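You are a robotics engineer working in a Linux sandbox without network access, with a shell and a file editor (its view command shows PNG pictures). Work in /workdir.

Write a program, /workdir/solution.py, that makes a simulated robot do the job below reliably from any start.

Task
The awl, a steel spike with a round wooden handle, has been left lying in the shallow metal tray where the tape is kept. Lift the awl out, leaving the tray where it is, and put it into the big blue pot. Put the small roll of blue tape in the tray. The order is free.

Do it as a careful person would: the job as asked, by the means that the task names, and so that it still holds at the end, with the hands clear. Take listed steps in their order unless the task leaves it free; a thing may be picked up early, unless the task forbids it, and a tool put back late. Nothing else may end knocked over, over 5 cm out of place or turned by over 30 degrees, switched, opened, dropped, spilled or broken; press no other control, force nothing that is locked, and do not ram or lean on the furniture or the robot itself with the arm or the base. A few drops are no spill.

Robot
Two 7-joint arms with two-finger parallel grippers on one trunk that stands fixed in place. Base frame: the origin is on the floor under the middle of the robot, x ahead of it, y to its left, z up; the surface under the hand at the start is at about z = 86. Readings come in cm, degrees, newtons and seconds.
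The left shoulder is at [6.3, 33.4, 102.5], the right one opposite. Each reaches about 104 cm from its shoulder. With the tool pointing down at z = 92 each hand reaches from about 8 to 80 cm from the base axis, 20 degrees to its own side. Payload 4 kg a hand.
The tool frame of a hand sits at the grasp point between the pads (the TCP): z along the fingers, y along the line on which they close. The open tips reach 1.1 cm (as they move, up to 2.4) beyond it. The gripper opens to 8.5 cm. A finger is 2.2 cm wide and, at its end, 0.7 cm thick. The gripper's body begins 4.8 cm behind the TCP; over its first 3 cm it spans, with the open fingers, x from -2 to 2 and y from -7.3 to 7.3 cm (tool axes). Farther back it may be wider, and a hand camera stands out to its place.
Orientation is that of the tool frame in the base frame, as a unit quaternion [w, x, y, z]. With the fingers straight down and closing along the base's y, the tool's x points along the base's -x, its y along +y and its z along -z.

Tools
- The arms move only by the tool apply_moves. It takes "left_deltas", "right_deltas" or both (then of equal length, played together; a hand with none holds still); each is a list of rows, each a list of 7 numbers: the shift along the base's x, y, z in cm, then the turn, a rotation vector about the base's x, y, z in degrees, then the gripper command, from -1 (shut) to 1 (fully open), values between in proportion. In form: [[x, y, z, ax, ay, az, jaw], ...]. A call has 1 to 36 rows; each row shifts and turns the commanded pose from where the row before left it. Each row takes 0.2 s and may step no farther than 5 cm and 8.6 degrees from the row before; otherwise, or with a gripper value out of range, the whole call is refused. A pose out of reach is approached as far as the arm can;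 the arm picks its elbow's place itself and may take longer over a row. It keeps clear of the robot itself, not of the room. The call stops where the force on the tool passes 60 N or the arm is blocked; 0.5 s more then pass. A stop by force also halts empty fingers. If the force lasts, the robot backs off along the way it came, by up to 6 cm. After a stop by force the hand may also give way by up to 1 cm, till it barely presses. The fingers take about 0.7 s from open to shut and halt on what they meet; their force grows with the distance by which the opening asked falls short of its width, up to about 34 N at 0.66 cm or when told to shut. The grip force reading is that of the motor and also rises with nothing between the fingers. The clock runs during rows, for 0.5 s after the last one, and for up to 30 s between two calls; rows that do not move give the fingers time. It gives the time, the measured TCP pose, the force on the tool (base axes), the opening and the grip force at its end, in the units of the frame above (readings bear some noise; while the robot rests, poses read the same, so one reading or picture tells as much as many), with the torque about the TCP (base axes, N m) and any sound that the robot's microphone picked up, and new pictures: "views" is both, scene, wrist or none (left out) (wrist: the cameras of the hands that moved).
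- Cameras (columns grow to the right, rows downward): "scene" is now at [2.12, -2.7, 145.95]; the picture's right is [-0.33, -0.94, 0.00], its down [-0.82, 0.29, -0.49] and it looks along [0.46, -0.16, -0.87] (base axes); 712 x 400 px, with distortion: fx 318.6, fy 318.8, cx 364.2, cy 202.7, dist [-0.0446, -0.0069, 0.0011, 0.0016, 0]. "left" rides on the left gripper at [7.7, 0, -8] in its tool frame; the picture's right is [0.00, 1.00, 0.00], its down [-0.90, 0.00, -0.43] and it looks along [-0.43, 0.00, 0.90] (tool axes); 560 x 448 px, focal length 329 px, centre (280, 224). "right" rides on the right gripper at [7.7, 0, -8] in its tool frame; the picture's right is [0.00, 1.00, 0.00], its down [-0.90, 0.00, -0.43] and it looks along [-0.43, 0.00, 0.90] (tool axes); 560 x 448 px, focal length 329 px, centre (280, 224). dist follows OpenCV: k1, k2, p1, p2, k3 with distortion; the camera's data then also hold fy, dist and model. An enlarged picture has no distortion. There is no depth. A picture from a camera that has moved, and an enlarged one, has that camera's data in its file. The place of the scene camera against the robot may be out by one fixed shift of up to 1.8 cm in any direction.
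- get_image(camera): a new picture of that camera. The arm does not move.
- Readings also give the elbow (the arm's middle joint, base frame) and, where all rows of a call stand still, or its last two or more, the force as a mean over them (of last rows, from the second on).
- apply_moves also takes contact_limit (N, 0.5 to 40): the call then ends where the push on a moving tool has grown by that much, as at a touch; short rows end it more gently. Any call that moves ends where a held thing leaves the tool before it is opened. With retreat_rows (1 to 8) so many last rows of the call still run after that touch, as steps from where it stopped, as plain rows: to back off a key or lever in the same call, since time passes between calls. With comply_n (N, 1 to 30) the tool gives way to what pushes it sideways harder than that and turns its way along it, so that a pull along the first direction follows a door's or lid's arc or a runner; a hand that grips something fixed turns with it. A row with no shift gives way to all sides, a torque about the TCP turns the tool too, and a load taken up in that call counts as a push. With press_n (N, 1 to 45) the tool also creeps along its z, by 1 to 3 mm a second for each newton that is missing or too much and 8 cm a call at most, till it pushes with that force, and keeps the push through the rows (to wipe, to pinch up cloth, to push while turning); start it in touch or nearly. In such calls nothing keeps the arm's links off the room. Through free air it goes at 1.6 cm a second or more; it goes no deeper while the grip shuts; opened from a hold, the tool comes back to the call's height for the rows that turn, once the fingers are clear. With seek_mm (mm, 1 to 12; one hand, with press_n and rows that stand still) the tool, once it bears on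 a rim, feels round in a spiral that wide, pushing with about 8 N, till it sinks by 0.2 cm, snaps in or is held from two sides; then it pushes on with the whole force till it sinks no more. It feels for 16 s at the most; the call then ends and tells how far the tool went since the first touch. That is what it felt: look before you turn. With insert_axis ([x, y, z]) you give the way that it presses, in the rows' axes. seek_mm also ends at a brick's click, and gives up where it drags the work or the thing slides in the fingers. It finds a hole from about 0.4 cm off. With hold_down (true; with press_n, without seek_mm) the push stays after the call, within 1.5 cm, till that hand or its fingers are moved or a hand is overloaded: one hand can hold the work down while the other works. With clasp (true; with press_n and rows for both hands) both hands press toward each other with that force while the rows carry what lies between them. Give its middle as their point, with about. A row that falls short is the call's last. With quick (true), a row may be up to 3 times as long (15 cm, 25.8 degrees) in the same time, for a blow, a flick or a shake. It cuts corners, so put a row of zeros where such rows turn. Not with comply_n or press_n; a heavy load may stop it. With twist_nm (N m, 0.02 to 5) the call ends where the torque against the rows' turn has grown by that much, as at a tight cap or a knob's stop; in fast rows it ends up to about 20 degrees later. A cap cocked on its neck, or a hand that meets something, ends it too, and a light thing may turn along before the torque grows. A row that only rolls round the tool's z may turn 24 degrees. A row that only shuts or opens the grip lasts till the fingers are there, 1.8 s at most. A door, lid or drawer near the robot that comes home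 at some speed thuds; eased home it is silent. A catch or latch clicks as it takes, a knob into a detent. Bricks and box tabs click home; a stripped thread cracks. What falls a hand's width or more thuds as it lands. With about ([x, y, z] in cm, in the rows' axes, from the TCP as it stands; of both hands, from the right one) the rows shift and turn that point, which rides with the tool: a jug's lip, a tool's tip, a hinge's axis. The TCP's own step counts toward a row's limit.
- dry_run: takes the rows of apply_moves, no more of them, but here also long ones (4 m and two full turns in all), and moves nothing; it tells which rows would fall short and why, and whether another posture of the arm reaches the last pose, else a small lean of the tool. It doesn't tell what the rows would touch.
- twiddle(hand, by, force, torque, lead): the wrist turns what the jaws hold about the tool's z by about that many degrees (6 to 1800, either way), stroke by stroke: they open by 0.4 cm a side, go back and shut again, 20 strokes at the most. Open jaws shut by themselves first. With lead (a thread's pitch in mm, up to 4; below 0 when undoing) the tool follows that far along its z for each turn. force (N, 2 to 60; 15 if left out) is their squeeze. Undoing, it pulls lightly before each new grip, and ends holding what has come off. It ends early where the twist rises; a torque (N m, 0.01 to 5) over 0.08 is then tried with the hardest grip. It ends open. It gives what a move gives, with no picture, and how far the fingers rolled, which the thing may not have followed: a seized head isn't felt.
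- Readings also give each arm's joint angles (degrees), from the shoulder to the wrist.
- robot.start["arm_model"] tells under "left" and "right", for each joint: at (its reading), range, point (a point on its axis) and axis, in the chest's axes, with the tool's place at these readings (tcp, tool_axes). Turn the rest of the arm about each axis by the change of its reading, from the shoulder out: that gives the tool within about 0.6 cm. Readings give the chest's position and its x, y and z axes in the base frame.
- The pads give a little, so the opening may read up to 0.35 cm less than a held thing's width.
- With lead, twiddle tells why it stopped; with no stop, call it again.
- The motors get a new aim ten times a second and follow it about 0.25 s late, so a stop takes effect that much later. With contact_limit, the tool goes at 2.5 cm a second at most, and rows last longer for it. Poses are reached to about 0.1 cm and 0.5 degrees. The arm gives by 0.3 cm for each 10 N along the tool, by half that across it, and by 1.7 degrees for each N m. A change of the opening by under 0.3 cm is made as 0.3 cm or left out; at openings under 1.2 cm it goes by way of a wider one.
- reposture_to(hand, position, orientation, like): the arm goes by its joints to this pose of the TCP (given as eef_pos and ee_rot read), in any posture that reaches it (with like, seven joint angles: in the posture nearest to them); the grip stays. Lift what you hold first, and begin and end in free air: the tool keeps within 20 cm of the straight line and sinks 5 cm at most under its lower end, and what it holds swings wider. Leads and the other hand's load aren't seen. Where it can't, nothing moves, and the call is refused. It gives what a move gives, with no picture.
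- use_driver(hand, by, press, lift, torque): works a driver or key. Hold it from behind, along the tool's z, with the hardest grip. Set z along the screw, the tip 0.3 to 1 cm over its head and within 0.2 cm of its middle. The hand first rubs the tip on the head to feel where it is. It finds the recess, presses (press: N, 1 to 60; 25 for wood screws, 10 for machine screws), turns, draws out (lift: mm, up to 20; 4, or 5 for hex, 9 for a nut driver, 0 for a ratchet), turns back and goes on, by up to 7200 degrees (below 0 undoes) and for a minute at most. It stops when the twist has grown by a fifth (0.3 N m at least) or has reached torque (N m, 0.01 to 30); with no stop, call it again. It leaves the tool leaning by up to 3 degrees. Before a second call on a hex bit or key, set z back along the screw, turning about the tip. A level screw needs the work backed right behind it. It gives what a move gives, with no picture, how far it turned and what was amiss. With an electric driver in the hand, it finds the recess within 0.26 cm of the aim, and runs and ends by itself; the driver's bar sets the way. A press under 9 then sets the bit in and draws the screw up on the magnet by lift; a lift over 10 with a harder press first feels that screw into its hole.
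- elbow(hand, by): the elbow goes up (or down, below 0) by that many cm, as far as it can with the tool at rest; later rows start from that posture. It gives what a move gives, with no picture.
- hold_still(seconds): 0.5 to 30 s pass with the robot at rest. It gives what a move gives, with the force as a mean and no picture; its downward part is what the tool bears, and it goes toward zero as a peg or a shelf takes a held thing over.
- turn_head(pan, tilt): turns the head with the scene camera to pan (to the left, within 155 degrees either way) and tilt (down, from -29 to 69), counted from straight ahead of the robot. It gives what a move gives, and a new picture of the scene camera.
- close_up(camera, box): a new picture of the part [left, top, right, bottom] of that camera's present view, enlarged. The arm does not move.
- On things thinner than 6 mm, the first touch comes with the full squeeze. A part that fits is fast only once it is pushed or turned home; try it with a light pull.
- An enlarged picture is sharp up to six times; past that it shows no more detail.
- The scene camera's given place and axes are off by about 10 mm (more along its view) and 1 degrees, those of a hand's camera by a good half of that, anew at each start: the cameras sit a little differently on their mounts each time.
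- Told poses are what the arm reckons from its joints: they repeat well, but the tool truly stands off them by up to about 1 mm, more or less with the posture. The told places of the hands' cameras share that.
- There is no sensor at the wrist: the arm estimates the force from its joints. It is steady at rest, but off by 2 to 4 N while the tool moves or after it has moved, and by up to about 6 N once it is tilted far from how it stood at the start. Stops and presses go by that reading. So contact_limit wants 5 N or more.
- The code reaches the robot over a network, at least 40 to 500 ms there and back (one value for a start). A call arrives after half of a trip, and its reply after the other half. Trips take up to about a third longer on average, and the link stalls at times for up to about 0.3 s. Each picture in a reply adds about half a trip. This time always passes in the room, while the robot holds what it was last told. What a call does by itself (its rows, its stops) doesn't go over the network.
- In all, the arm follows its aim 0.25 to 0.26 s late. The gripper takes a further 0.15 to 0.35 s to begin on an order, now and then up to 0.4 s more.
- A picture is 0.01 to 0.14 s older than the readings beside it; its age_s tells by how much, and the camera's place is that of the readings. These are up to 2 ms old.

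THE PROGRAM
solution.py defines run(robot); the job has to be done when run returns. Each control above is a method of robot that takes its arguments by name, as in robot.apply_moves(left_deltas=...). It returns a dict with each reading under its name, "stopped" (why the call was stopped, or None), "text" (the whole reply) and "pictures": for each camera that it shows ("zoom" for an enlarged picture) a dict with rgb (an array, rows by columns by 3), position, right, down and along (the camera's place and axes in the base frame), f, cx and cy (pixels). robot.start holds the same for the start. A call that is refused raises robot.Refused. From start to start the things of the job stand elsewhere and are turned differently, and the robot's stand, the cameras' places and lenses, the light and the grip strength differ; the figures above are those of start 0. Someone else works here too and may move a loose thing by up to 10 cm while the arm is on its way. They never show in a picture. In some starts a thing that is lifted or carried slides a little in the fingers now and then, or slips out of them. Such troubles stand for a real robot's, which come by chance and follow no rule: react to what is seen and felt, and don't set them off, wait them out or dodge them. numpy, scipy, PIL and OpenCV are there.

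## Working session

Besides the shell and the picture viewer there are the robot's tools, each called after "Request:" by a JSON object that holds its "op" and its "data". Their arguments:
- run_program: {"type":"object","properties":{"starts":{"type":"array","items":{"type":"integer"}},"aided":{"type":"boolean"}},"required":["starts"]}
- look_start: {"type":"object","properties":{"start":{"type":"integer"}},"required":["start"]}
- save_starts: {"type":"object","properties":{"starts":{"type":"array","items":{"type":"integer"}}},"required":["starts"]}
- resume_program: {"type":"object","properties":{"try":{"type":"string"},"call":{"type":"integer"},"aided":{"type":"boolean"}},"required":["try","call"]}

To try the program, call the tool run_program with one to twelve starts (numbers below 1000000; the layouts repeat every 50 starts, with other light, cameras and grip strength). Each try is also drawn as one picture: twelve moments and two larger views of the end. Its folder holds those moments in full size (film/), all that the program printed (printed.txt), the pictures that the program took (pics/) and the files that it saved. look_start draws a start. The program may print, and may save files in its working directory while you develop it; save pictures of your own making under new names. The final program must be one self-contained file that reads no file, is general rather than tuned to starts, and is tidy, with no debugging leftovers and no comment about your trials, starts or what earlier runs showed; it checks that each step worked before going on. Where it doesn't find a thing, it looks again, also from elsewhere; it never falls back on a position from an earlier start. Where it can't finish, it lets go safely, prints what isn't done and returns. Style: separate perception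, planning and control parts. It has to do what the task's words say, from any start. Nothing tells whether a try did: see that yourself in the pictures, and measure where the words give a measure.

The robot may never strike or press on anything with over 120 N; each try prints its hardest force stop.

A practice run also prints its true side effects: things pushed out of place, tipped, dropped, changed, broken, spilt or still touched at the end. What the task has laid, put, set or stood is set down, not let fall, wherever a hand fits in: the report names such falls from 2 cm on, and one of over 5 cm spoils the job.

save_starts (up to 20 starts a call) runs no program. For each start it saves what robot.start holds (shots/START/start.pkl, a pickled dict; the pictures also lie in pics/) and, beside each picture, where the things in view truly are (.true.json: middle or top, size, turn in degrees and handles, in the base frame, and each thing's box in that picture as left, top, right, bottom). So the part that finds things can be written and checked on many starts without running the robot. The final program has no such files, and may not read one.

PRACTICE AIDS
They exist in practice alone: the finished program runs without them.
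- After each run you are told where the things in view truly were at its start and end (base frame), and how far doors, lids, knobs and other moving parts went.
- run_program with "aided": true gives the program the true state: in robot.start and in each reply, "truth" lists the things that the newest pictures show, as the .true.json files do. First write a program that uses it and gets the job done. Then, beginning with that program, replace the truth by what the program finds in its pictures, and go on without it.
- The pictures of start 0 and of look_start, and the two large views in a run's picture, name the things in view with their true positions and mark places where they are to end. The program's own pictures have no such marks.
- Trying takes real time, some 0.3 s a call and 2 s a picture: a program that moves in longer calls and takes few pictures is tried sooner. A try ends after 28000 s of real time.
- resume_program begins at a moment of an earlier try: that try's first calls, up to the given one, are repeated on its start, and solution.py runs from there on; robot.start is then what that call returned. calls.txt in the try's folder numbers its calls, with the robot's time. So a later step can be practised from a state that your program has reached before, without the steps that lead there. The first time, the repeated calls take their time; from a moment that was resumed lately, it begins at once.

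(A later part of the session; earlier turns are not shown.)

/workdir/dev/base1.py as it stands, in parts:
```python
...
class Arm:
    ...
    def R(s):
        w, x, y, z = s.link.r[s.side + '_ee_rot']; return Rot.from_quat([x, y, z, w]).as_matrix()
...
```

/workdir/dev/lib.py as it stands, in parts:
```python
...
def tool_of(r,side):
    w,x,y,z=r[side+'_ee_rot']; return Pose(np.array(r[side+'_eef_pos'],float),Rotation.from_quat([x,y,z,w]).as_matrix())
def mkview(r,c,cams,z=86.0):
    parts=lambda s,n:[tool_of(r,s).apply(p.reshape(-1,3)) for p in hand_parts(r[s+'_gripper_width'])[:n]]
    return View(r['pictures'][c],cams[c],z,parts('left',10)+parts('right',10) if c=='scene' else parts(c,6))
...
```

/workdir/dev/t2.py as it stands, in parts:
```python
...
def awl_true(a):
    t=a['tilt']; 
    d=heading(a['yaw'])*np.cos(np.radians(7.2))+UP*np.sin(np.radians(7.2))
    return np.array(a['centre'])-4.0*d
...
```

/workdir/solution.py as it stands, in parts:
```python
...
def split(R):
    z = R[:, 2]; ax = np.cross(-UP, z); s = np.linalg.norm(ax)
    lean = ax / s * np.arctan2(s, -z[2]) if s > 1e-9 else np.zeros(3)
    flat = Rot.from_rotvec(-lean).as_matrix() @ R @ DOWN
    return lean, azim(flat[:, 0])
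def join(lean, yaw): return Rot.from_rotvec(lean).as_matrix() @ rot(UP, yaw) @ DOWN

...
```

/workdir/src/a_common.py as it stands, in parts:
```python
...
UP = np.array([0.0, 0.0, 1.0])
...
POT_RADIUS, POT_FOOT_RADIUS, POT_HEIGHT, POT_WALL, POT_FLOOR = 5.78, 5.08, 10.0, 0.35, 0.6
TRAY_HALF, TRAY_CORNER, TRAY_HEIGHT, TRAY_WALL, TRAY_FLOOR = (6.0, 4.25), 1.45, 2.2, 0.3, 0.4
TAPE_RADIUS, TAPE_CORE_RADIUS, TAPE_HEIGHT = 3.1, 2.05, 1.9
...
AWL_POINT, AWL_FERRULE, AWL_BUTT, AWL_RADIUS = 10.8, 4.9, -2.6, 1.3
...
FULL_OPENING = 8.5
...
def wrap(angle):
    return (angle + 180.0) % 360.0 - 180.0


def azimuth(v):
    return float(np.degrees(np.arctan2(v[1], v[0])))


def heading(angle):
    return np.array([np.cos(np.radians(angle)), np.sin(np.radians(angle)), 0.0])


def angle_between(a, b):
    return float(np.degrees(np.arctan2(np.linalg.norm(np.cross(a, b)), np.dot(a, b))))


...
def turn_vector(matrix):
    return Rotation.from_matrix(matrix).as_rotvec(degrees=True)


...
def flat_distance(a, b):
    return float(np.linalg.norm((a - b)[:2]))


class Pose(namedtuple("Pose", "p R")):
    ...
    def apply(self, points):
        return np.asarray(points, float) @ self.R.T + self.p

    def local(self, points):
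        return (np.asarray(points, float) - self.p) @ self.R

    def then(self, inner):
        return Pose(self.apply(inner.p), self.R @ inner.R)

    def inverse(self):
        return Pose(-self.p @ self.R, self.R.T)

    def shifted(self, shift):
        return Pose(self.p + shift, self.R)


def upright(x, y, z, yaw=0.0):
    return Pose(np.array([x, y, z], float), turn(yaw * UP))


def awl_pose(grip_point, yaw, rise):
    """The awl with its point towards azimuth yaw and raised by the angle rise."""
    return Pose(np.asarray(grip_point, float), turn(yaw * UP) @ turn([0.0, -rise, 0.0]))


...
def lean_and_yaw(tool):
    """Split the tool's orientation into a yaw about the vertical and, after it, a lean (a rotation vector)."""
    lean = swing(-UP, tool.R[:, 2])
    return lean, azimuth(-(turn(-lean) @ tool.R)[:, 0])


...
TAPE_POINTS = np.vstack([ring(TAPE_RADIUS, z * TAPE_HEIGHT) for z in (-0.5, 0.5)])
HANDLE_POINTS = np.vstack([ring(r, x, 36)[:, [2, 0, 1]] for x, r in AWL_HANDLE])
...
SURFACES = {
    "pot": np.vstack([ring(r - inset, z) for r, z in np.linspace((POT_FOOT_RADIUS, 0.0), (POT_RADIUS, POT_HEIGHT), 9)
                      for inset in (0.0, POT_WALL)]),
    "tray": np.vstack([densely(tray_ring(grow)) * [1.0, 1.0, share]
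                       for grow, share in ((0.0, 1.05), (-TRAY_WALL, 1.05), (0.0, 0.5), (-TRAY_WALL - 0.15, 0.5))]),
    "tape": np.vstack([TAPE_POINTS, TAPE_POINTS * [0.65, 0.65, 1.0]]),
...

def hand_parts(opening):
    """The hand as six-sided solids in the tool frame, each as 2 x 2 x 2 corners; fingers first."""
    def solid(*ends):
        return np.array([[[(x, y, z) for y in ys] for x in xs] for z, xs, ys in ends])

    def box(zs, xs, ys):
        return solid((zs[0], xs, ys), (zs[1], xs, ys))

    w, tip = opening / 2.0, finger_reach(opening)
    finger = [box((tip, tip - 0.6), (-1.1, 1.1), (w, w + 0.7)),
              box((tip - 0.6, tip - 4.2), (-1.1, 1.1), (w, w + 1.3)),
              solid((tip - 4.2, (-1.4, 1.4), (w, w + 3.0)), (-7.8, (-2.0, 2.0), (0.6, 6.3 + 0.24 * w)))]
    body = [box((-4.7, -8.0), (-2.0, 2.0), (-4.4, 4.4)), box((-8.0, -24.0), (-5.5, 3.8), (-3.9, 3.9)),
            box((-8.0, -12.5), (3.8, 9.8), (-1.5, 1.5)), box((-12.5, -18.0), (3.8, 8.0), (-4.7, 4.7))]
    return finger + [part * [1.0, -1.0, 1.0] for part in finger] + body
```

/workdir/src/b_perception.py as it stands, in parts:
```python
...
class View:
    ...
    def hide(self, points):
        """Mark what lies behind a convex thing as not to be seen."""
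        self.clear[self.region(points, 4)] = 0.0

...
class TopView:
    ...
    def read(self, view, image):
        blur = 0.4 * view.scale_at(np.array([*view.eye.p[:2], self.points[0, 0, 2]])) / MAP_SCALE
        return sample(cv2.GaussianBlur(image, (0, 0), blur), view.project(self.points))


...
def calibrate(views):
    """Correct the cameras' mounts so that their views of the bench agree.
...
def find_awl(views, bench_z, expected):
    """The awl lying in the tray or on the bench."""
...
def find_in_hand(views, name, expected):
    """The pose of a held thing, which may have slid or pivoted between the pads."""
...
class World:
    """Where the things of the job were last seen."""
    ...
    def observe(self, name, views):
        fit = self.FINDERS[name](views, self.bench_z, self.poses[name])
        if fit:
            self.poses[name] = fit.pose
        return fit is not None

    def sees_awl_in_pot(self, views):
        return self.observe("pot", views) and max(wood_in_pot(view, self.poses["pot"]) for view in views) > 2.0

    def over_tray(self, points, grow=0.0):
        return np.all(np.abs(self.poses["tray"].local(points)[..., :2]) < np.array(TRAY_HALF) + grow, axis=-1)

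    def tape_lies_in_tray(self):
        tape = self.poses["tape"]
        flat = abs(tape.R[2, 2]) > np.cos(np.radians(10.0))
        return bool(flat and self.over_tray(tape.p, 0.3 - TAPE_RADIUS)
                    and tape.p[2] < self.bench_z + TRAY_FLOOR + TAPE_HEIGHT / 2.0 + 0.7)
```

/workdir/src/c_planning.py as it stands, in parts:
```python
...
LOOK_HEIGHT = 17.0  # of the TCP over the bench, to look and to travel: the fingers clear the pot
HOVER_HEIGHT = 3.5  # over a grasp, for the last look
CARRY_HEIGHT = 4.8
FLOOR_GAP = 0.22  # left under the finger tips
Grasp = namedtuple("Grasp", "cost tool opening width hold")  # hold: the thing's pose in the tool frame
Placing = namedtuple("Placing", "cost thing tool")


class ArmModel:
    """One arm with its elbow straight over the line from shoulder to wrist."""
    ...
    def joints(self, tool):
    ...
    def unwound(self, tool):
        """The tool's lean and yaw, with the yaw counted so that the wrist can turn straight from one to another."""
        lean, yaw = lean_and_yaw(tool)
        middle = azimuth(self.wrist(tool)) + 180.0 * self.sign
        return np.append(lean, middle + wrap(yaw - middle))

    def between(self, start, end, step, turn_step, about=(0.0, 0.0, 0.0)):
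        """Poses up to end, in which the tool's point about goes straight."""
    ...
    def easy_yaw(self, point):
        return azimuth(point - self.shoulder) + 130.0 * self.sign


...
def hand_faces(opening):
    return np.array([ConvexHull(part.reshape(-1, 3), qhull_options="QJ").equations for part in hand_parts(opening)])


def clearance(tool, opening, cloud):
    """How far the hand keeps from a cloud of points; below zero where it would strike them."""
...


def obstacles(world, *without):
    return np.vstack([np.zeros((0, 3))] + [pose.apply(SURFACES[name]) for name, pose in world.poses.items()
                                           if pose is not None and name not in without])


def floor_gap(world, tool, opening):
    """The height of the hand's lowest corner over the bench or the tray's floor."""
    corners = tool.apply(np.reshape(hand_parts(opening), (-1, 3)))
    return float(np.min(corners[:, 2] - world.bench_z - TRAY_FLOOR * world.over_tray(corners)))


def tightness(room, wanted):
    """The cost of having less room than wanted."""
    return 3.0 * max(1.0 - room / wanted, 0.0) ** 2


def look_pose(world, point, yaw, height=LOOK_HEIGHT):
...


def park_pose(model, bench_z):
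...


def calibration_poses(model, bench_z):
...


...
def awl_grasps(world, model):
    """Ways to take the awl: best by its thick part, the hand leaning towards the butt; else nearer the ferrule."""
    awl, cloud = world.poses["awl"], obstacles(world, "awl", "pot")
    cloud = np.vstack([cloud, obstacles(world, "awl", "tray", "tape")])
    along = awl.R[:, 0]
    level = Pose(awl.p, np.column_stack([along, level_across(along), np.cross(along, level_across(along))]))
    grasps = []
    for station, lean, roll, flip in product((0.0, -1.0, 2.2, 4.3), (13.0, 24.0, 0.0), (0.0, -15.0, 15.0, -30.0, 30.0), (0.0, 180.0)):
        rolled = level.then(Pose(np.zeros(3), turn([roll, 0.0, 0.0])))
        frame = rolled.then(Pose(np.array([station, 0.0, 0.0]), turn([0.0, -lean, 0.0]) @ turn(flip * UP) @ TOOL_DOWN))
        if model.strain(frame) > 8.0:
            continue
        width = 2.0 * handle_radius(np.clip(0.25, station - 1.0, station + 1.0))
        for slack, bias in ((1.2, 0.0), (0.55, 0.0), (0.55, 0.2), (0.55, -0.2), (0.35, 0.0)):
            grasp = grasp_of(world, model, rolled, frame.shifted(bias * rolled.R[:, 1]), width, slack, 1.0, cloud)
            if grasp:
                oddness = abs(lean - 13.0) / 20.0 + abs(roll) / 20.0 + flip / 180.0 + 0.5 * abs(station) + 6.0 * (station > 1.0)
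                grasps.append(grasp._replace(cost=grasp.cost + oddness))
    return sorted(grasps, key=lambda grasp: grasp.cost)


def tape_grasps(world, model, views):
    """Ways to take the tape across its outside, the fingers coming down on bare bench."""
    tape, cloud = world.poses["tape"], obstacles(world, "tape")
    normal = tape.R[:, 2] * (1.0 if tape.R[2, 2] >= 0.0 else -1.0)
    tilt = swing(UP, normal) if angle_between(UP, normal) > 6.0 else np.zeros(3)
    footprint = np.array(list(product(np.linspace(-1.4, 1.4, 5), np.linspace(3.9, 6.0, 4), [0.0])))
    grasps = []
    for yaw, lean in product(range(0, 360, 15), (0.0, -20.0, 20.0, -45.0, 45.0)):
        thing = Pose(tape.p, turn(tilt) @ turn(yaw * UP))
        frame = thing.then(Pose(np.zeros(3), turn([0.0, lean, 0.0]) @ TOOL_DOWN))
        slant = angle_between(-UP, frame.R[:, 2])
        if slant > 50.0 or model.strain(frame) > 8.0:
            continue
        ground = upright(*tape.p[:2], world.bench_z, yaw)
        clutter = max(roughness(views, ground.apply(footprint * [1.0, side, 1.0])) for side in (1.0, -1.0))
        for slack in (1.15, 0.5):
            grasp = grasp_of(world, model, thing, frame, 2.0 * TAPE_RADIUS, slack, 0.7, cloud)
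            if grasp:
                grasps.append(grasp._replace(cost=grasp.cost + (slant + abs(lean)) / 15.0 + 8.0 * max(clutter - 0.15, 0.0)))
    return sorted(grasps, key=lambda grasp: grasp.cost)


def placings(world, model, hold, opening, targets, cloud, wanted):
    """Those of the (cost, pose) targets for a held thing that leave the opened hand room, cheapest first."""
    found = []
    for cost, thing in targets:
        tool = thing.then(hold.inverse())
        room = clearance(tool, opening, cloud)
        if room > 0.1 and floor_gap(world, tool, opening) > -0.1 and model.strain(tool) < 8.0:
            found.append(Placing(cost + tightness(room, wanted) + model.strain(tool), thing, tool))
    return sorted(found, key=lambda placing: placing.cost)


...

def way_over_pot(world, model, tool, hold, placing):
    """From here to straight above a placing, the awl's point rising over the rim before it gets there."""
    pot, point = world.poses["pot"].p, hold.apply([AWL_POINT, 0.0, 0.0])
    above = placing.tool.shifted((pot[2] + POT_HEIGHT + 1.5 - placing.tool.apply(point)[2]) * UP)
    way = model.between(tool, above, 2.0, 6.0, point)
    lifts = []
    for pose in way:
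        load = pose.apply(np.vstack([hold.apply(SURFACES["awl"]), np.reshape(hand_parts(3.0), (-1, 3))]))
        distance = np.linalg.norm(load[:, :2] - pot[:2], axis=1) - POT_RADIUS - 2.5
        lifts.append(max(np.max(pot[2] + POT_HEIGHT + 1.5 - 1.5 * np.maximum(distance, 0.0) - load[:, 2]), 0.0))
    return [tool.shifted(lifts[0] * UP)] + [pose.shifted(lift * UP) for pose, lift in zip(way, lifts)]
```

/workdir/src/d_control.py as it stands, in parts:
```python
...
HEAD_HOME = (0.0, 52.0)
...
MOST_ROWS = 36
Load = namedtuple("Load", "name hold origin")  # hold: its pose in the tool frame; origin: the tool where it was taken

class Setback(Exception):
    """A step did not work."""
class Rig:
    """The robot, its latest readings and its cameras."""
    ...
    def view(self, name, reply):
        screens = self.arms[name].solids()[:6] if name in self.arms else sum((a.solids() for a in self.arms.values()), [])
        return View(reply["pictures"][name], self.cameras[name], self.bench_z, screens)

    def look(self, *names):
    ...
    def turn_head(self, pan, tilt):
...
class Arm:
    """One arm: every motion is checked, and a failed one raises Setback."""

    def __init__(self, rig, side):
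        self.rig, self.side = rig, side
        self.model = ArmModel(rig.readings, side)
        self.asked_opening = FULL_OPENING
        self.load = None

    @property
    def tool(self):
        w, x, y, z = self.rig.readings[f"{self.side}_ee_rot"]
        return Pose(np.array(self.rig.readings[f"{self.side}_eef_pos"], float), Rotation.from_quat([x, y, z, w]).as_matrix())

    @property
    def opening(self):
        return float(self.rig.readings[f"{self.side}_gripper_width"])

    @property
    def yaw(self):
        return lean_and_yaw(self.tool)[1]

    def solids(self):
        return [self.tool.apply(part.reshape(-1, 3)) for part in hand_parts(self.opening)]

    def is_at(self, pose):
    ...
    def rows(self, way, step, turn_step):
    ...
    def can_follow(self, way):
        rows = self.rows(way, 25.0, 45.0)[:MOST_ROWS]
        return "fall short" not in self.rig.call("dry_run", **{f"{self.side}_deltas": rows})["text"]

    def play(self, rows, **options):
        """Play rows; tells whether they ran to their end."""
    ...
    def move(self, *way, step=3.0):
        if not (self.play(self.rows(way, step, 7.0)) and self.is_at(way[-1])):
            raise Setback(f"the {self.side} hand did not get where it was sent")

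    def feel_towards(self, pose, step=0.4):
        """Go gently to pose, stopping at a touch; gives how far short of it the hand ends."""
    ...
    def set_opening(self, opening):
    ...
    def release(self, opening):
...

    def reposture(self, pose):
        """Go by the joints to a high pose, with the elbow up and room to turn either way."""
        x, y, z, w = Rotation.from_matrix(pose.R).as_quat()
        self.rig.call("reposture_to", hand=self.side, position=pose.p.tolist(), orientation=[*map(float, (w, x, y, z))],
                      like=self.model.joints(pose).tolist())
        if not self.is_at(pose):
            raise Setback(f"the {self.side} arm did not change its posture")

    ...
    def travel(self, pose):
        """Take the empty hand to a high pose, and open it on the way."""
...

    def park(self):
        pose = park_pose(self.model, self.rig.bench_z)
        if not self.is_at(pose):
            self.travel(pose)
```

```bash
cd /workdir && df -h . | tail -1 && python3 - <<'E'
p='/workdir/src/a_common.py'; s=open(p).read()
s=s.replace('''def hand_parts(opening):
    """The hand as six-sided solids in the tool frame, each as 2 x 2 x 2 corners; fingers first."""
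    def solid(*ends):
        return np.array([[[(x, y, z) for y in ys] for x in xs] for z, xs, ys in ends])
''','''@lru_cache(maxsize=64)
def hand_parts(opening):
    """The hand as ten convex solids in the tool frame, eight corners each; the first six are the fingers."""
    def solid(*ends):
        return np.array([(x, y, z) for z, xs, ys in ends for x in xs for y in ys])
''')
s=s.replace("return finger + [part * [1.0, -1.0, 1.0] for part in finger] + body","return np.array(finger + [part * [1.0, -1.0, 1.0] for part in finger] + body)")
s=s.replace("box((-8.0, -24.0)","box((-8.0, -34.0)").replace("def box(zs","def block(zs").replace("box((","block((")
open(p,'w').write(s)

p='/workdir/src/c_planning.py'; s=open(p).read()
s=s.replace('''ConvexHull(part.reshape(-1, 3), qhull_options="QJ")''','''ConvexHull(part, qhull_options="QJ")''')
s=s.replace("corners = tool.apply(np.reshape(hand_parts(opening), (-1, 3)))","corners = tool.apply(hand_parts(round(opening, 1)))")
s=s.replace("np.min(corners[:, 2] - world","np.min(corners[..., 2] - world")
s=s.replace('''    awl, cloud = world.poses["awl"], obstacles(world, "awl", "pot")
    cloud = np.vstack([cloud, obstacles(world, "awl", "tray", "tape")])
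''','''    awl, cloud = world.poses["awl"], obstacles(world, "awl")
''')
s=s.replace("2.0 * TAPE_RADIUS, slack, 0.7, cloud","2.0 * TAPE_RADIUS, slack, 1.2, cloud")
s=s.replace('''def obstacles(world, *without):
    return np.vstack([np.zeros((0, 3))] + [pose.apply(SURFACES[name]) for name, pose in world.poses.items()
                                           if pose is not None and name not in without])''','''def obstacles(world, without):
    return np.vstack([pose.apply(SURFACES[name]) for name, pose in world.poses.items() if pose and name != without])''')
a=s.index('def way_over_pot')
s=s[:a]+'''def carrying_way(world, model, tool, name, hold, placing):
    """From here to straight above a placing: low, but rising over the pot wherever it comes near it."""
    load = np.vstack([hold.apply(SURFACES[name]), *hand_parts(FULL_OPENING)])
    lowest = load[placing.tool.apply(load)[:, 2].argmin()]
    above = placing.tool.shifted((world.bench_z + CARRY_HEIGHT - placing.tool.apply(lowest)[2]) * UP)
    pot, way = world.poses["pot"], []
    for pose in [tool] + model.between(tool, above, 2.0, 6.0, lowest):
        points = pose.apply(load)
        least = np.full(len(points), world.bench_z + CARRY_HEIGHT)
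        if pot:
            distance = np.maximum(np.linalg.norm((points - pot.p)[:, :2], axis=1) - POT_RADIUS - 2.0, 0.0)
            least = np.maximum(least, world.bench_z + POT_HEIGHT + 1.5 - 2.0 * distance)
        way.append(pose.shifted(max(np.max(least - points[:, 2]), 0.0) * UP))
    return way
'''
open(p,'w').write(s)

p='/workdir/src/d_control.py'; s=open(p).read()
s=s.replace('''Load = namedtuple("Load", "name hold origin")  # hold: its pose in the tool frame; origin: the tool where it was taken''','''Load = namedtuple("Load", "name hold trail")  # hold: its pose in the tool frame; trail: the tool's poses since the grasp''')
s=s.replace('''        screens = self.arms[name].solids()[:6] if name in self.arms else sum((a.solids() for a in self.arms.values()), [])
''','''        if name in self.arms:
            screens = self.arms[name].solids[:6]
        else:
            screens = np.concatenate([arm.solids for arm in self.arms.values()])
''')
s=s.replace('''    def solids(self):
        return [self.tool.apply(part.reshape(-1, 3)) for part in hand_parts(self.opening)]''','''    @property
    def solids(self):
        return self.tool.apply(hand_parts(round(self.opening, 1)))''')
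s=s.replace('''        rows = self.rows(way, 25.0, 45.0)[:MOST_ROWS]''','''        rows = self.rows(way[::-(len(way) // 12 + 1)][::-1], 25.0, 45.0)[:MOST_ROWS]''')
s=s.replace('''        if not (self.play(self.rows(way, step, 7.0)) and self.is_at(way[-1])):
            raise''','''        finished = self.play(self.rows(way, step, 7.0))
        if self.load:
            self.load.trail.extend(way[:np.argmin([np.linalg.norm(pose.p - self.tool.p) for pose in way]) + 1])
        if not (finished and self.is_at(way[-1])):
            raise''')
s=s.replace('''    def reposture(''','''    def put_back(self):
        """Take the load back along the way it came and set it down where it was."""
        origin, *trail = self.load.trail
        self.move(*trail[::-1], origin.shifted(2.5 * UP), step=2.0)
        self.feel_towards(origin)
        self.release(self.opening + 1.0)

    def reposture(''')
open(p,'w').write(s)
E
cat > src/e_job.py <<'E'


# ======================================================================================
# The job
# ======================================================================================

ATTEMPTS = 6
DESTINATIONS = {"awl": "pot", "tape": "tray"}
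OTHER_HEAD_ANGLES = ((-30.0, 58.0), (30.0, 58.0))
SEARCH_SPOTS = [np.array([x, y, 0.0]) for y, x in product((-12.0, -36.0, 12.0, 36.0), (33.0, 53.0))]


class Job:
    def __init__(self, robot):
        self.rig = Rig(robot)
        self.world = World(self.rig.bench_z)
        self.lost_near = []

    # ---- Looking --------------------------------------------------------------------------

    def get_ready(self):
        """Calibrate the cameras while the arms go to their parking places."""
        views = [self.rig.view(side, self.rig.robot.start) for side in self.rig.arms] if not self.rig.has_moved else []
        for side, arm in self.rig.arms.items():
            first, second = calibration_poses(arm.model, self.rig.bench_z)
            arm.reposture(first)
            views += self.rig.look(side)
            arm.move(second, step=4.0)
            views += self.rig.look(side)
            arm.park()
        views.append(self.rig.turn_head(*HEAD_HOME))
        self.rig.bench_z, agreeing = calibrate(views)
        self.world.bench_z = self.rig.bench_z
        if min(agreeing.values()) < 100:
            raise Setback("the cameras' views of the bench do not agree")

    def bring_up(self, arm, pose):
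        """Take one hand to a high pose, with the other out of its way."""
        for other in self.rig.arms.values():
            if other is not arm:
                other.park()
        arm.travel(pose)

    def look_down_at(self, point, towards):
        """A view of a point from above, by the hand nearest to the point towards if that is easy for it."""
        poses = {arm: look_pose(self.world, point, arm.model.easy_yaw(point), LOOK_HEIGHT + 6.0)
                 for arm in self.rig.arms.values()}
        arm = min(poses, key=lambda arm: arm.model.strain(poses[arm])
                  + flat_distance((point + towards) / 2.0, arm.model.shoulder) / 10.0)
        self.bring_up(arm, poses[arm])
        return self.rig.look(arm.side)

    def search(self, name, views):
        """Find a thing in these views or else from other places."""
        if self.world.observe(name, views):
            return
        for angles in OTHER_HEAD_ANGLES:
            found = self.world.observe(name, [self.rig.turn_head(*angles)])
            self.rig.turn_head(*HEAD_HOME)
            if found:
                return
        if not any(self.world.observe(name, self.look_down_at(spot, spot)) for spot in SEARCH_SPOTS):
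            raise Setback(f"the {name} was not found")

    def search_awl(self, views):
        """Find the awl with a hand camera, going first where it is likely; tells whether it is in the pot."""
        world = self.world
        if world.sees_awl_in_pot(views):
            return True
        glimpse = find_awl(views, world.bench_z, None)
        likely = ([glimpse.pose.p] if glimpse else []) + self.lost_near + [world.poses["tray"].p, world.poses["pot"].p]
        for spot in likely + SEARCH_SPOTS:
            close = self.look_down_at(spot, world.poses["pot"].p)
            if world.sees_awl_in_pot(close):
                return True
            if world.observe("awl", close):
                return False
        raise Setback("the awl was not found")

    def survey(self, *needed):
        """With both hands out of the way, find the things needed and note the others that show."""
        for arm in self.rig.arms.values():
            arm.park()
        views = self.rig.look("scene")
        for name in ("pot", "tray", "tape"):
            if name in needed:
                self.search(name, views)
            else:
                self.world.observe(name, views)
        return views

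    def follow(self, arm, name):
        """Look at a thing again from head and hand, and at the hand's load; gives the thing's shift and the views."""
        before = self.world.poses[name]
        for _ in range(3):
            views = self.rig.look("scene", arm.side)
            if arm.load:
                self.locate_load(arm, views)
            if self.world.observe(name, views):
                return self.world.poses[name].p - before.p, views
        raise Setback(f"the {name} went out of sight")

    def locate_load(self, arm, views):
        fit = find_in_hand(views, arm.load.name, arm.tool.then(arm.load.hold))
        if fit:
            arm.load = arm.load._replace(hold=arm.tool.inverse().then(fit.pose))
        for view in views:
            view.hide(arm.tool.then(arm.load.hold).apply(HANDLE_POINTS if arm.load.name == "awl" else TAPE_POINTS))

    # ---- Taking ---------------------------------------------------------------------------

    def grasps(self, arm, name, views):
        """The arm's best few grasps of a thing, counting in the cost of putting it in its place afterwards."""
        world, model, rated = self.world, arm.model, []
        options = awl_grasps(world, model) if name == "awl" else tape_grasps(world, model, views)
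        for grasp in options[:8]:
            onward = placings(world, model, name, DESTINATIONS[name], grasp.tool, grasp.hold, grasp.width)
            turning = abs(model.unwound(grasp.tool)[3] - model.unwound(arm.tool)[3])
            rated.append(grasp._replace(cost=grasp.cost + turning / 200.0 + (onward[0].cost if onward else 10.0)))
        return sorted(rated, key=lambda grasp: grasp.cost)

    def choose_arm(self, name, views):
        options = [(grasp.cost + flat_distance(grasp.tool.p, arm.model.shoulder) / 30.0, arm, grasp)
                   for arm in self.rig.arms.values() for grasp in self.grasps(arm, name, views)[:1]]
        if not options:
            raise Setback(f"there is no room to take the {name}")
        return min(options, key=lambda option: option[0])[1:]

    def close_in(self, name, views):
        """Bring an open hand just over a thing, following it if it is moved meanwhile."""
        def overhead(grasp):
            return look_pose(self.world, grasp.tool.p, lean_and_yaw(grasp.tool)[1])

        def way_to(grasp):
            return [overhead(grasp), grasp.tool.shifted(HOVER_HEIGHT * UP)]

        for _ in range(6):
            arm, grasp = self.choose_arm(name, views)
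            self.bring_up(arm, overhead(grasp))
            shift, views = self.follow(arm, name)
            if np.linalg.norm(shift) > 3.0:
                continue
            self.world.observe("tray", views)
            grasp = next((g for g in self.grasps(arm, name, views) if arm.can_follow([*way_to(g), g.tool])), None)
            if grasp is None:
                raise Setback(f"the {name} is out of reach")
            arm.asked_opening = grasp.opening
            arm.move(*way_to(grasp))
            shift, views = self.follow(arm, name)
            if np.linalg.norm(shift[:2]) < 0.5:
                return arm, grasp._replace(tool=grasp.tool.shifted(shift * [1.0, 1.0, 0.0]))
        raise Setback(f"the {name} did not stay in one place")

    def take(self, name, views):
        arm, grasp = self.close_in(name, views)
        arm.move(grasp.tool.shifted((HOVER_HEIGHT - 0.5) * UP))
        short = arm.feel_towards(grasp.tool)
        if short > 0.6:
            raise Setback(f"the fingers met something on their way to the {name}")
        arm.set_opening(0.0)
        if abs(arm.opening - grasp.width) > 0.55:
            arm.release(grasp.opening)
            raise Setback(f"the fingers missed the {name}")
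        arm.load = Load(name, grasp.hold.shifted(arm.tool.local(grasp.tool.p) * [1.0, 0.0, 1.0]), [arm.tool])
        self.world.poses[name] = None
        arm.move(arm.tool.shifted(CARRY_HEIGHT * UP), step=1.5)
        return arm

    # ---- Setting down ---------------------------------------------------------------------

    def plan_set_down(self, arm, vessel):
        """A placing that the arm can reach and the way to straight above it, or None."""
        name, hold = arm.load.name, arm.load.hold
        for placing in placings(self.world, arm.model, name, vessel, arm.tool, hold, arm.opening)[:6]:
            way = carrying_way(self.world, arm.model, arm.tool, name, hold, placing)
            if arm.can_follow([*way, placing.tool]):
                return placing, way
        return None

    def lower(self, arm, vessel, placing):
        """Go down in stages, looking before each; tells whether the load has come to its place."""
        thing, tool = placing.thing, placing.tool
        for height in (3.5, -0.0) if vessel == "pot" else (-0.15,):
            thing = thing.shifted(self.follow(arm, vessel)[0])
            aimed, tool = tool, thing.then(arm.load.hold.inverse())
            if np.linalg.norm(tool.p - aimed.p) > 1.0 or np.linalg.norm(turn_vector(tool.R @ aimed.R.T)) > 8.0:
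                return False
            arm.move(tool.shifted((arm.tool.p[2] - tool.p[2]) * UP))
            if arm.feel_towards(tool.shifted(height * UP)) > 0.8:
                return False
        return True

    def set_down(self, arm, vessel):
        """Set the load down in the pot or the tray; tells whether that can be done as it is held."""
        for _ in range(6):
            plan = self.plan_set_down(arm, vessel)
            if plan is None:
                return False
            placing, way = plan
            arm.move(*way, step=2.5)
            if self.lower(arm, vessel, placing):
                arm.release(arm.opening + 1.0)
                arm.move(arm.tool.shifted(-3.0 * arm.tool.R[:, 2]), step=1.5)
                return True
            arm.move(arm.tool.shifted((way[-1].p[2] - arm.tool.p[2]) * UP), step=1.5)
        raise Setback(f"the {arm.load.name} would not go into the {vessel}")

    # ---- The steps ------------------------------------------------------------------------

    def awl_into_pot(self):
        views = self.survey("pot", "tray")
        if not self.search_awl(views):
            arm = self.take("awl", views)
            if not self.set_down(arm, "pot"):
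                self.set_down(arm, "tray")
                raise Setback("the awl had to be laid down for a better grip")
            pot = self.world.poses["pot"].p
            if not self.world.sees_awl_in_pot(self.look_down_at(pot, arm.model.shoulder)):
                raise Setback("the awl does not show in the pot")
        self.world.poses["awl"] = None

    def tape_into_tray(self):
        views = self.survey("tray", "tape")
        if self.world.tape_lies_in_tray():
            return
        if self.world.observe("awl", views) and self.world.over_tray(self.world.poses["awl"].p):
            raise Setback("the awl is still in the tray")
        if not self.set_down(self.take("tape", views), "tray"):
            raise Setback("the tray is out of reach")
        self.survey("tray", "tape")
        if not self.world.tape_lies_in_tray():
            raise Setback("the tape does not lie flat in the tray")

    def clear_hands(self):
        """Put back what is held and park both hands."""
        for arm in self.rig.arms.values():
            if arm.load:
                arm.put_back()
            arm.park()

    def persist(self, step):
        """Try a step until it works; gives None then, else what went wrong last."""
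        trouble = None
        for _ in range(ATTEMPTS):
            try:
                if trouble:
                    self.clear_hands()
                step()
                return None
            except Setback as setback:
                trouble = str(setback)
                print(f"Trying again: {trouble}.")
                self.lost_near = [arm.tool.p for arm in self.rig.arms.values() if not arm.is_parked]
        return trouble


def run(robot):
    job = Job(robot)
    unready = job.persist(job.get_ready)
    troubles = {"the awl is not in the pot": unready or job.persist(job.awl_into_pot),
                "the tape is not in the tray": unready or job.persist(job.tape_into_tray),
                "the hands are not clear": job.persist(job.clear_hands)}
    for what, trouble in troubles.items():
        if trouble:
            print(f"Not done: {what} ({trouble}).")
    if not any(troubles.values()):
        print("Done: the awl is in the pot and the tape lies in the tray.")
E
python3 - <<'E'
p='/workdir/src/e_job.py'; s=open(p).read()
s=s.replace('''        views = [self.rig.view(side, self.rig.robot.start) for side in self.rig.arms] if not self.rig.has_moved else []
        for side''','''        views = self.rig.look(*self.rig.arms)
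        for side''')
s=s.replace("(3.5, -0.0)","(3.5, 0.0)")
open(p,'w').write(s)
p='/workdir/src/d_control.py'; s=open(p).read()
s=s.replace('''    def park(self):
        pose = park_pose(self.model, self.rig.bench_z)
        if not self.is_at(pose):
            self.travel(pose)''','''    @property
    def is_parked(self):
        return self.is_at(park_pose(self.model, self.rig.bench_z))

    def park(self):
        if not self.is_parked:
            self.travel(park_pose(self.model, self.rig.bench_z))''')
open(p,'w').write(s)
p='/workdir/src/c_planning.py'; s=open(p).read()
a=s.index('def placings('); b=s.index('def carrying_way')
s=s[:a]+'''def spots_in_pot(pot, yaw_now):
    """The awl standing aslant, its point just over the floor and its butt close to the rim; as (cost, pose)."""
    for slant in (38.0, 32.0, 26.0):
        rest = awl_pose(np.zeros(3), 0.0, slant - 90.0)
        rest = rest.shifted(-rest.apply([AWL_POINT, 0.0, 0.0]))
        offset = -rest.apply(HANDLE_POINTS)[:, 0].min() - (POT_RADIUS - POT_WALL - 0.5)
        for yaw in range(0, 360, 15):
            yield (abs(wrap(yaw - yaw_now)) / 90.0 + (38.0 - slant) / 12.0,
                   upright(*pot.p, yaw).then(rest.shifted([offset, 0.0, POT_FLOOR + 0.35])))


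def spots_in_tray(tray, name):
    """The tape flat in the middle, or the awl lengthwise with its spike on the rim; as (cost, pose)."""
    if name == "tape":
        for yaw, skew in product((90.0, 270.0), (0.0, -15.0, 15.0)):
            yield abs(skew) / 10.0, tray.then(upright(0.0, 0.0, TRAY_FLOOR + TAPE_HEIGHT / 2.0, yaw + skew))
    else:
        for yaw in (0.0, 180.0):
            yield 0.0, tray.then(awl_pose((TRAY_FLOOR + AWL_RADIUS) * UP - heading(yaw), yaw, 7.2))


def placings(world, model, name, vessel, tool_now, hold, width):
    """Ways to set a held thing down in the pot or the tray that leave the opened hand room, cheapest first."""
    if vessel == "pot":
        spots = spots_in_pot(world.poses["pot"], azimuth(tool_now.then(hold).R[:, 0]))
    else:
        spots = spots_in_tray(world.poses["tray"], name)
    cloud, opening, found = obstacles(world, name), width + RELEASE_SLACK, []
    for cost, thing in spots:
        tool = thing.then(hold.inverse())
        strain = model.strain(tool)
        room = clearance(tool, opening, cloud) if strain < MOST_STRAIN else 0.0
        if room > 0.1 and floor_gap(world, tool, width) > -0.3:
            found.append(Placing(cost + tightness(room, 0.8) + strain, thing, tool))
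    return sorted(found, key=lambda placing: placing.cost)


'''+s[b:]
s=s.replace("model.strain(frame) > 8.0","model.strain(frame) > MOST_STRAIN").replace("FLOOR_GAP = 0.22  # left under the finger tips\n","FLOOR_GAP = 0.22  # left under the finger tips\nRELEASE_SLACK = 1.0\nMOST_STRAIN = 8.0\n")
open(p,'w').write(s)
for p in ('/workdir/src/d_control.py','/workdir/src/e_job.py'):
    s=open(p).read().replace("opening + 1.0)","opening + RELEASE_SLACK)"); open(p,'w').write(s)
p='/workdir/dev/lib.py'; s=open(p).read().replace("[tool_of(r,s).apply(p.reshape(-1,3)) for p in hand_parts(r[s+'_gripper_width'])[:n]]","list(tool_of(r,s).apply(hand_parts(r[s+'_gripper_width'])[:n]))"); open(p,'w').write(s)
E
cd dev; cat > t7.py <<'E'
from t2 import *
np.set_printoptions(suppress=True,precision=1,linewidth=200)
log,z,cams=load('/workdir/runs/006_start2/log.pkl'); st=log[0][2]
M={s:ArmModel(st,s) for s in('left','right')}
print(M['left'].shoulder,M['left'].upper,M['left'].fore,M['left'].hand)
for n,t,r in log:
    s='left' if 'tape' in t or 'tray' in t else 'right'
    if t in('cal','look awl','hover awl','lift awl','over pot','in pot','look tape','over tray'): print(t,M[s].joints(tool_of(r,s)),np.array(r[s+'_joint angles']),round(M[s].strain(tool_of(r,s)),2))
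for k in range(30):
    st=pickle.load(open(f'/workdir/shots/{k}/start.pkl','rb'))
    import json
    T={}
    for f in glob.glob(f'/workdir/shots/{k}/pics/*.true.json'):
        j=json.load(open(f)); T.update({t['name']:t for t in (j if isinstance(j,list) else j.get('things',[])) if 'centre' in t})
    if not all(n in T for n in('awl','slop pot','scrap tray','insulating tape')): continue
    w=World(86.); w.poses.update(pot=upright(*T['slop pot']['centre'][:2],86),tray=upright(*T['scrap tray']['centre'][:2],86,-90),tape=upright(*T['insulating tape']['centre']),awl=awl_pose(awl_true(T['awl']),-91,7.2))
    t0=time.time(); m=M['right']; g=awl_grasps(w,m)[0]; t1=time.time()
    pl=placings(w,m,'awl','pot',g.tool,g.hold,g.width); t2=time.time(); p=pl[0]
    tg=tape_grasps(w,M['left'],[])[0]; w.poses['awl']=None; tp=placings(w,M['left'],'tape','tray',tg.tool,tg.hold,6.2)[0]
    print(k,'pot',w.poses['pot'].p[:2],'awl c%.1f'%g.cost,g.tool.p,m.unwound(g.tool),'op %.1f'%g.opening,'| put c%.1f az %.0f slant %.0f room %.2f'%(p.cost,azimuth(p.thing.R[:,0]),angle_between(-UP,p.thing.R[:,0]),clearance(p.tool,3.6,w.poses['pot'].apply(SURFACES['pot']))),'| tape c%.1f yaw %.0f z %.2f put c%.1f yaw %.0f'%(tg.cost,M['left'].unwound(tg.tool)[3],tg.tool.p[2],tp.cost,M['left'].unwound(tp.tool)[3]),'%.1f %.1fs'%(t1-t0,t2-t1))
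E
python3 t7.py
```

```text
/dev/vda        252G  2.0G   80G   3% /
[  6.   33.  102.5] 42.08210546063493 31.44120067681894 30.950025848131375
cal [  1.3  10.2   0.   84.9 -15.8  97.3 128.3] [ 10.9  10.   12.2  85.3 -17.3  98.  130.8] 0.08
cal [16.6 10.1  0.  86.4  4.6 94.6 23.5] [29.5 10.  16.1 86.9  2.5 94.3 26.8] 0.0
look awl [52.7 35.5  0.  64.   0.2 80.7 36.1] [53.1 35.4  1.1 64.1 -0.4 80.7 36.7] 0.0
hover awl [58.2 53.3  0.  47.5  9.8 96.4 30.3] [59.7 53.2  4.5 47.8  6.7 96.  32.1] 0.02
lift awl [58.5 53.   0.  47.4 10.1 96.8 30.3] [59.9 53.   4.3 47.5  7.3 96.5 32. ] 0.03
over pot [ -6.9  -0.6   0.  113.9 -40.8  57.7  86.9] [ 16.9  -1.4  23.6 114.6 -40.3  57.5  86.7] 0.0
in pot [ -9.3   8.7   0.  128.2 -56.1  43.2 111.5] [ 15.7   8.9  28.6 129.  -59.4  47.8 115.5] 0.34
look tape [ 18.1   8.    0.  107.1   0.3  64.9 109.7] [  4.1   8.8 -15.7 106.6   2.8  65.  107. ] 0.0
over tray [ 34.3  21.5   0.  105.8  -0.2  52.5 145.5] [ 12.2  24.8 -30.2 104.9  15.   54.  130.9] 0.53
0 pot [ 39.8 -41.7] awl c2.2 [39.5 11.5 89.2] [-20.2   0.4   0.  -91. ] op 3.7 | put c1.0 az -105 slant 38 room 0.41 | tape c0.6 yaw 210 z 88.02 put c0.1 yaw 180 0.2 0.0s
1 pot [ 38.8 -35.2] awl c2.2 [39.5  6.5 89.2] [-20.2   0.4   0.  -91. ] op 3.7 | put c1.0 az -90 slant 38 room 0.41 | tape c0.3 yaw 210 z 88.02 put c0.1 yaw 180 0.1 0.0s
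2 pot [ 42.1 -22.9] awl c2.2 [39.5 11.5 89.2] [-20.2   0.4   0.  -91. ] op 3.7 | put c0.7 az -90 slant 38 room 0.41 | tape c0.2 yaw 60 z 88.02 put c0.1 yaw 180 0.1 0.0s
3 pot [ 46.6 -33. ] awl c2.3 [44.5 11.5 89.2] [-20.2   0.4   0.  -91. ] op 3.7 | put c0.8 az -90 slant 38 room 0.41 | tape c0.2 yaw 210 z 88.02 put c0.1 yaw 180 0.1 0.0s
4 pot [ 46.1 -30.4] awl c2.2 [44.5  6.5 89.2] [-20.2   0.4   0.  -91. ] op 3.7 | put c0.8 az -90 slant 38 room 0.41 | tape c0.5 yaw 210 z 88.02 put c0.1 yaw 180 0.1 0.0s
5 pot [ 39.8 -33.9] awl c2.2 [39.5  1.5 89.2] [-20.2   0.4   0.  -91. ] op 3.7 | put c0.9 az -90 slant 38 room 0.41 | tape c0.2 yaw 45 z 88.02 put c0.1 yaw 180 0.2 0.0s
6 pot [ 43.4 -16.6] awl c2.2 [44.5  6.5 89.2] [-20.2   0.4   0.  -91. ] op 3.7 | put c0.7 az -90 slant 32 room 0.61 | tape c0.2 yaw 210 z 88.02 put c0.1 yaw 180 0.1 0.0s
7 pot [ 37.6 -27.3] awl c2.2 [44.5  6.5 89.2] [-20.2   0.4   0.  -91. ] op 3.7 | put c0.8 az -90 slant 38 room 0.41 | tape c0.2 yaw 210 z 88.02 put c0.1 yaw 180 0.1 0.0s
8 pot [ 24.8 -38.6] awl c2.2 [34.5  1.5 89.2] [-20.2   0.4   0.  -91. ] op 3.7 | put c2.0 az -90 slant 38 room 0.41 | tape c2.9 yaw 75 z 88.02 put c0.1 yaw 180 0.1 0.0s
9 pot [ 38.2 -21.5] awl c2.2 [34.5  1.5 89.2] [-20.2   0.4   0.  -91. ] op 3.7 | put c0.8 az -90 slant 38 room 0.41 | tape c2.7 yaw 45 z 88.02 put c0.1 yaw 180 0.1 0.0s
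10 pot [ 37.4 -18.4] awl c2.2 [39.5  6.5 89.2] [-20.2   0.4   0.  -91. ] op 3.7 | put c0.8 az -90 slant 38 room 0.41 | tape c0.2 yaw 210 z 88.02 put c0.1 yaw 180 0.1 0.0s
11 pot [ 34.1 -46.5] awl c2.2 [34.5  1.5 89.2] [-20.2   0.4   0.  -91. ] op 3.7 | put c1.2 az -120 slant 38 room 0.41 | tape c0.2 yaw 210 z 88.02 put c0.1 yaw 180 0.1 0.0s
12 pot [ 48.2 -27. ] awl c2.2 [39.5  6.5 89.2] [-20.2   0.4   0.  -91. ] op 3.7 | put c0.7 az -90 slant 38 room 0.41 | tape c1.0 yaw 210 z 88.02 put c0.1 yaw 180 0.1 0.0s
13 pot [ 34. -36.] awl c2.2 [39.5  6.5 89.2] [-20.2   0.4   0.  -91. ] op 3.7 | put c1.1 az -90 slant 38 room 0.41 | tape c0.2 yaw 210 z 88.02 put c0.1 yaw 180 0.1 0.0s
14 pot [ 53.7 -35.2] awl c2.2 [44.5  6.5 89.2] [-20.2   0.4   0.  -91. ] op 3.7 | put c0.7 az -90 slant 32 room 0.61 | tape c0.2 yaw 210 z 88.02 put c0.1 yaw 180 0.1 0.0s
15 pot [ 30.5 -35. ] awl c2.2 [39.5 11.5 89.2] [-20.2   0.4   0.  -91. ] op 3.7 | put c1.3 az -90 slant 38 room 0.41 | tape c0.2 yaw 210 z 88.02 put c0.1 yaw 180 0.1 0.0s
16 pot [ 51.8 -35. ] awl c2.2 [44.5  6.5 89.2] [-20.2   0.4   0.  -91. ] op 3.7 | put c0.7 az -90 slant 32 room 0.61 | tape c0.2 yaw 210 z 88.02 put c0.1 yaw 180 0.1 0.0s
17 pot [ 32.8 -35.5] awl c2.2 [34.5  6.5 89.2] [-20.2   0.4   0.  -91. ] op 3.7 | put c1.2 az -90 slant 38 room 0.41 | tape c2.9 yaw 75 z 88.02 put c0.1 yaw 180 0.1 0.0s
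18 pot [36.  -9.3] awl c2.2 [34.5 11.5 89.2] [-20.2   0.4   0.  -91. ] op 3.7 | put c0.8 az -90 slant 38 room 0.41 | tape c2.5 yaw 90 z 88.02 put c0.1 yaw 180 0.1 0.0s
19 pot [ 32.6 -17.2] awl c2.2 [39.5  6.5 89.2] [-20.2   0.4   0.  -91. ] op 3.7 | put c1.1 az -75 slant 38 room 0.41 | tape c0.5 yaw 210 z 88.02 put c0.1 yaw 180 0.1 0.0s
20 pot [ 34.2 -18.9] awl c2.2 [34.5  6.5 89.2] [-20.2   0.4   0.  -91. ] op 3.7 | put c1.0 az -75 slant 38 room 0.41 | tape c1.5 yaw 210 z 88.02 put c0.1 yaw 180 0.1 0.0s
21 pot [ 25.7 -30.9] awl c2.2 [34.5  1.5 89.2] [-20.2   0.4   0.  -91. ] op 3.7 | put c2.0 az -75 slant 38 room 0.41 | tape c0.9 yaw 210 z 88.02 put c0.1 yaw 180 0.1 0.0s
22 pot [ 48.8 -39.9] awl c2.2 [44.5  1.5 89.2] [-20.2   0.4   0.  -91. ] op 3.7 | put c0.8 az -90 slant 38 room 0.41 | tape c0.2 yaw 210 z 88.02 put c0.1 yaw 180 0.1 0.0s
23 pot [ 27.  -30.9] awl c2.2 [34.5 11.5 89.2] [-20.2   0.4   0.  -91. ] op 3.7 | put c1.9 az -90 slant 38 room 0.41 | tape c0.2 yaw 210 z 88.02 put c0.1 yaw 180 0.1 0.0s
24 pot [ 39.  -38.8] awl c2.2 [39.5  6.5 89.2] [-20.2   0.4   0.  -91. ] op 3.7 | put c1.0 az -105 slant 38 room 0.41 | tape c0.2 yaw 210 z 88.02 put c0.1 yaw 180 0.1 0.0s
25 pot [ 38.6 -45.2] awl c2.2 [34.5  1.5 89.2] [-20.2   0.4   0.  -91. ] op 3.7 | put c1.1 az -105 slant 38 room 0.41 | tape c0.9 yaw 210 z 88.02 put c0.1 yaw 180 0.1 0.0s
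26 pot [ 42.1 -29. ] awl c2.2 [44.5  6.5 89.2] [-20.2   0.4   0.  -91. ] op 3.7 | put c0.8 az -90 slant 38 room 0.41 | tape c0.2 yaw 210 z 88.02 put c0.1 yaw 180 0.1 0.0s
27 pot [ 38.2 -19.2] awl c2.2 [44.5  1.5 89.2] [-20.2   0.4   0.  -91. ] op 3.7 | put c0.8 az -90 slant 38 room 0.41 | tape c0.2 yaw 210 z 88.02 put c0.1 yaw 180 0.1 0.0s
28 pot [ 53.4 -40. ] awl c2.2 [44.5  1.5 89.2] [-20.2   0.4   0.  -91. ] op 3.7 | put c0.7 az -90 slant 32 room 0.61 | tape c0.2 yaw 210 z 88.02 put c0.1 yaw 180 0.1 0.0s
29 pot [ 42.3 -27.5] awl c2.2 [39.5 11.5 89.2] [-20.2   0.4   0.  -91. ] op 3.7 | put c0.8 az -90 slant 38 room 0.41 | tape c0.2 yaw 210 z 88.02 put c0.1 yaw 180 0.1 0.0s
```

```bash
cd /workdir && cat > dev/hook.py <<'E'


# ---- development hook ----
import pickle, sys, traceback, time as _time
_LOG, _NOTES = [], []
def _note(*a): _NOTES.append((len(_LOG), ' '.join(str(x) for x in a)))
_call = Rig.call
def _logged(self, control, **arguments):
    stack = [f.name for f in traceback.extract_stack()[:-1] if f.name not in ('run', '_run', '<module>', '<listcomp>', '<genexpr>', 'persist', 'play', '_logged', 'w')]
    k = max([i for i, n in enumerate(stack) if n in ('get_ready', 'awl_into_pot', 'tape_into_tray', 'clear_hands')] or [0])
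    try: reply = _call(self, control, **arguments)
    except Setback as e: _note('REFUSED', control, e); raise
    _LOG.append(dict(control=control, args=arguments, stack=stack[k:], reply=reply, readings={k: v for k, v in self.readings.items() if k not in ('pictures', 'text', 'truth')}))
    return reply
Rig.call = _logged
def _f(p): return np.round(p, 2).tolist()
def _spy_finder(name, finder):
    def w(views, z, expected):
        t = _time.process_time(); fit = finder(views, z, expected)
        _note('find', name, len(views), fit and (_f(fit.pose.p), 'x', _f(fit.pose.R[:, 2 if name == 'tape' else 0]), 's%.2f v%.2f' % fit[1:]), '%.1fs' % (_time.process_time() - t)); return fit
    return w
for _n in list(World.FINDERS): World.FINDERS[_n] = _spy_finder(_n, World.FINDERS[_n])
_fih = find_in_hand
def find_in_hand(views, name, expected):
    fit = _fih(views, name, expected); e = fit and expected.inverse().then(fit.pose)
    _note('in hand', name, fit and (_f(fit.pose.apply([4.0 * (name == 'awl'), 0, 0])), 'shift', _f(e.p), 'turn', np.round(turn_vector(e.R)).tolist(), 's%.2f v%.2f' % fit[1:])); return fit
_cal = calibrate
def calibrate(views):
    out = _cal(views); _note('cal', round(out[0], 2), list(out[1].values())); return out
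_print = print
def print(*a): _note('PRINT', *a); _print(*a)
_Job = Job
class Job(_Job):
    def __init__(self, robot): super().__init__(robot); globals()['_JOB'] = self
_run = run
def run(robot):
    try: _run(robot)
    finally:
        pickle.dump(dict(start=robot.start, log=_LOG, notes=_NOTES, z=_JOB.rig.bench_z, cams={c: (v.mount, v.bench_colour) for c, v in _JOB.rig.cameras.items()}), open('log.pkl', 'wb'))
E
cat > dev/build.sh <<'E'
#!/bin/sh
cd /workdir; cat src/[a-e]_*.py "$@" > solution.py; python3 -m py_compile solution.py && rm -rf __pycache__ && wc -l solution.py
E
chmod +x dev/build.sh; dev/build.sh dev/hook.py
cat > dev/show.py <<'E'
import pickle,sys,numpy as np
np.set_printoptions(suppress=True,precision=1,linewidth=200)
def show(run,lo=0,hi=999,brief=False):
    D=pickle.load(open(f'/workdir/runs/{run}/log.pkl','rb')); notes=D['notes']; last={}
    for i,e in enumerate(D['log']+[None]):
        for n,t in notes:
            if n==i and lo<=i<=hi: print('      ',t)
        if e is None or not lo<=i<=hi: continue
        r=e['reply']; R=e['readings']; s='%d %s %s'%(i+1,e['control'][:9],'>'.join(e['stack'][1:]))
        side='left' if 'left_deltas' in e['args'] or e['args'].get('hand')=='left' else 'right'
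        if e['control'] in('apply_moves','reposture_to'): s+=' t%.1f %s %s w%.2f F%s q%s %s'%(R['time'],side[0],np.array(R[side+'_eef_pos']),R[side+'_gripper_width'],np.round(R[side+'_ft_force']).astype(int),np.round(R[side+'_joint angles']).astype(int),r['stopped'] or '')
        elif e['control']=='dry_run':
            if 'every row' in r['text']: continue
            s+=' '+r['text'][:150]
        else: s='%d look %s'%(i+1,e['args'].get('camera',''))
        for t in r.get('truth',[]):
            if 'centre' in t and t['name'] in('awl','slop pot','insulating tape','scrap tray'):
                v=(t['centre'],t['yaw'],t['tilt'])
                if last.get(t['name'])!=v and 'pictures' in r and r['pictures']: s+=' [%s %s %s %s]'%(t['name'].split()[-1],*v); last[t['name']]=v
        print(s)
if __name__=='__main__': show(sys.argv[1],*map(int,sys.argv[2:]))
E
```

```text
1323 solution.py
```

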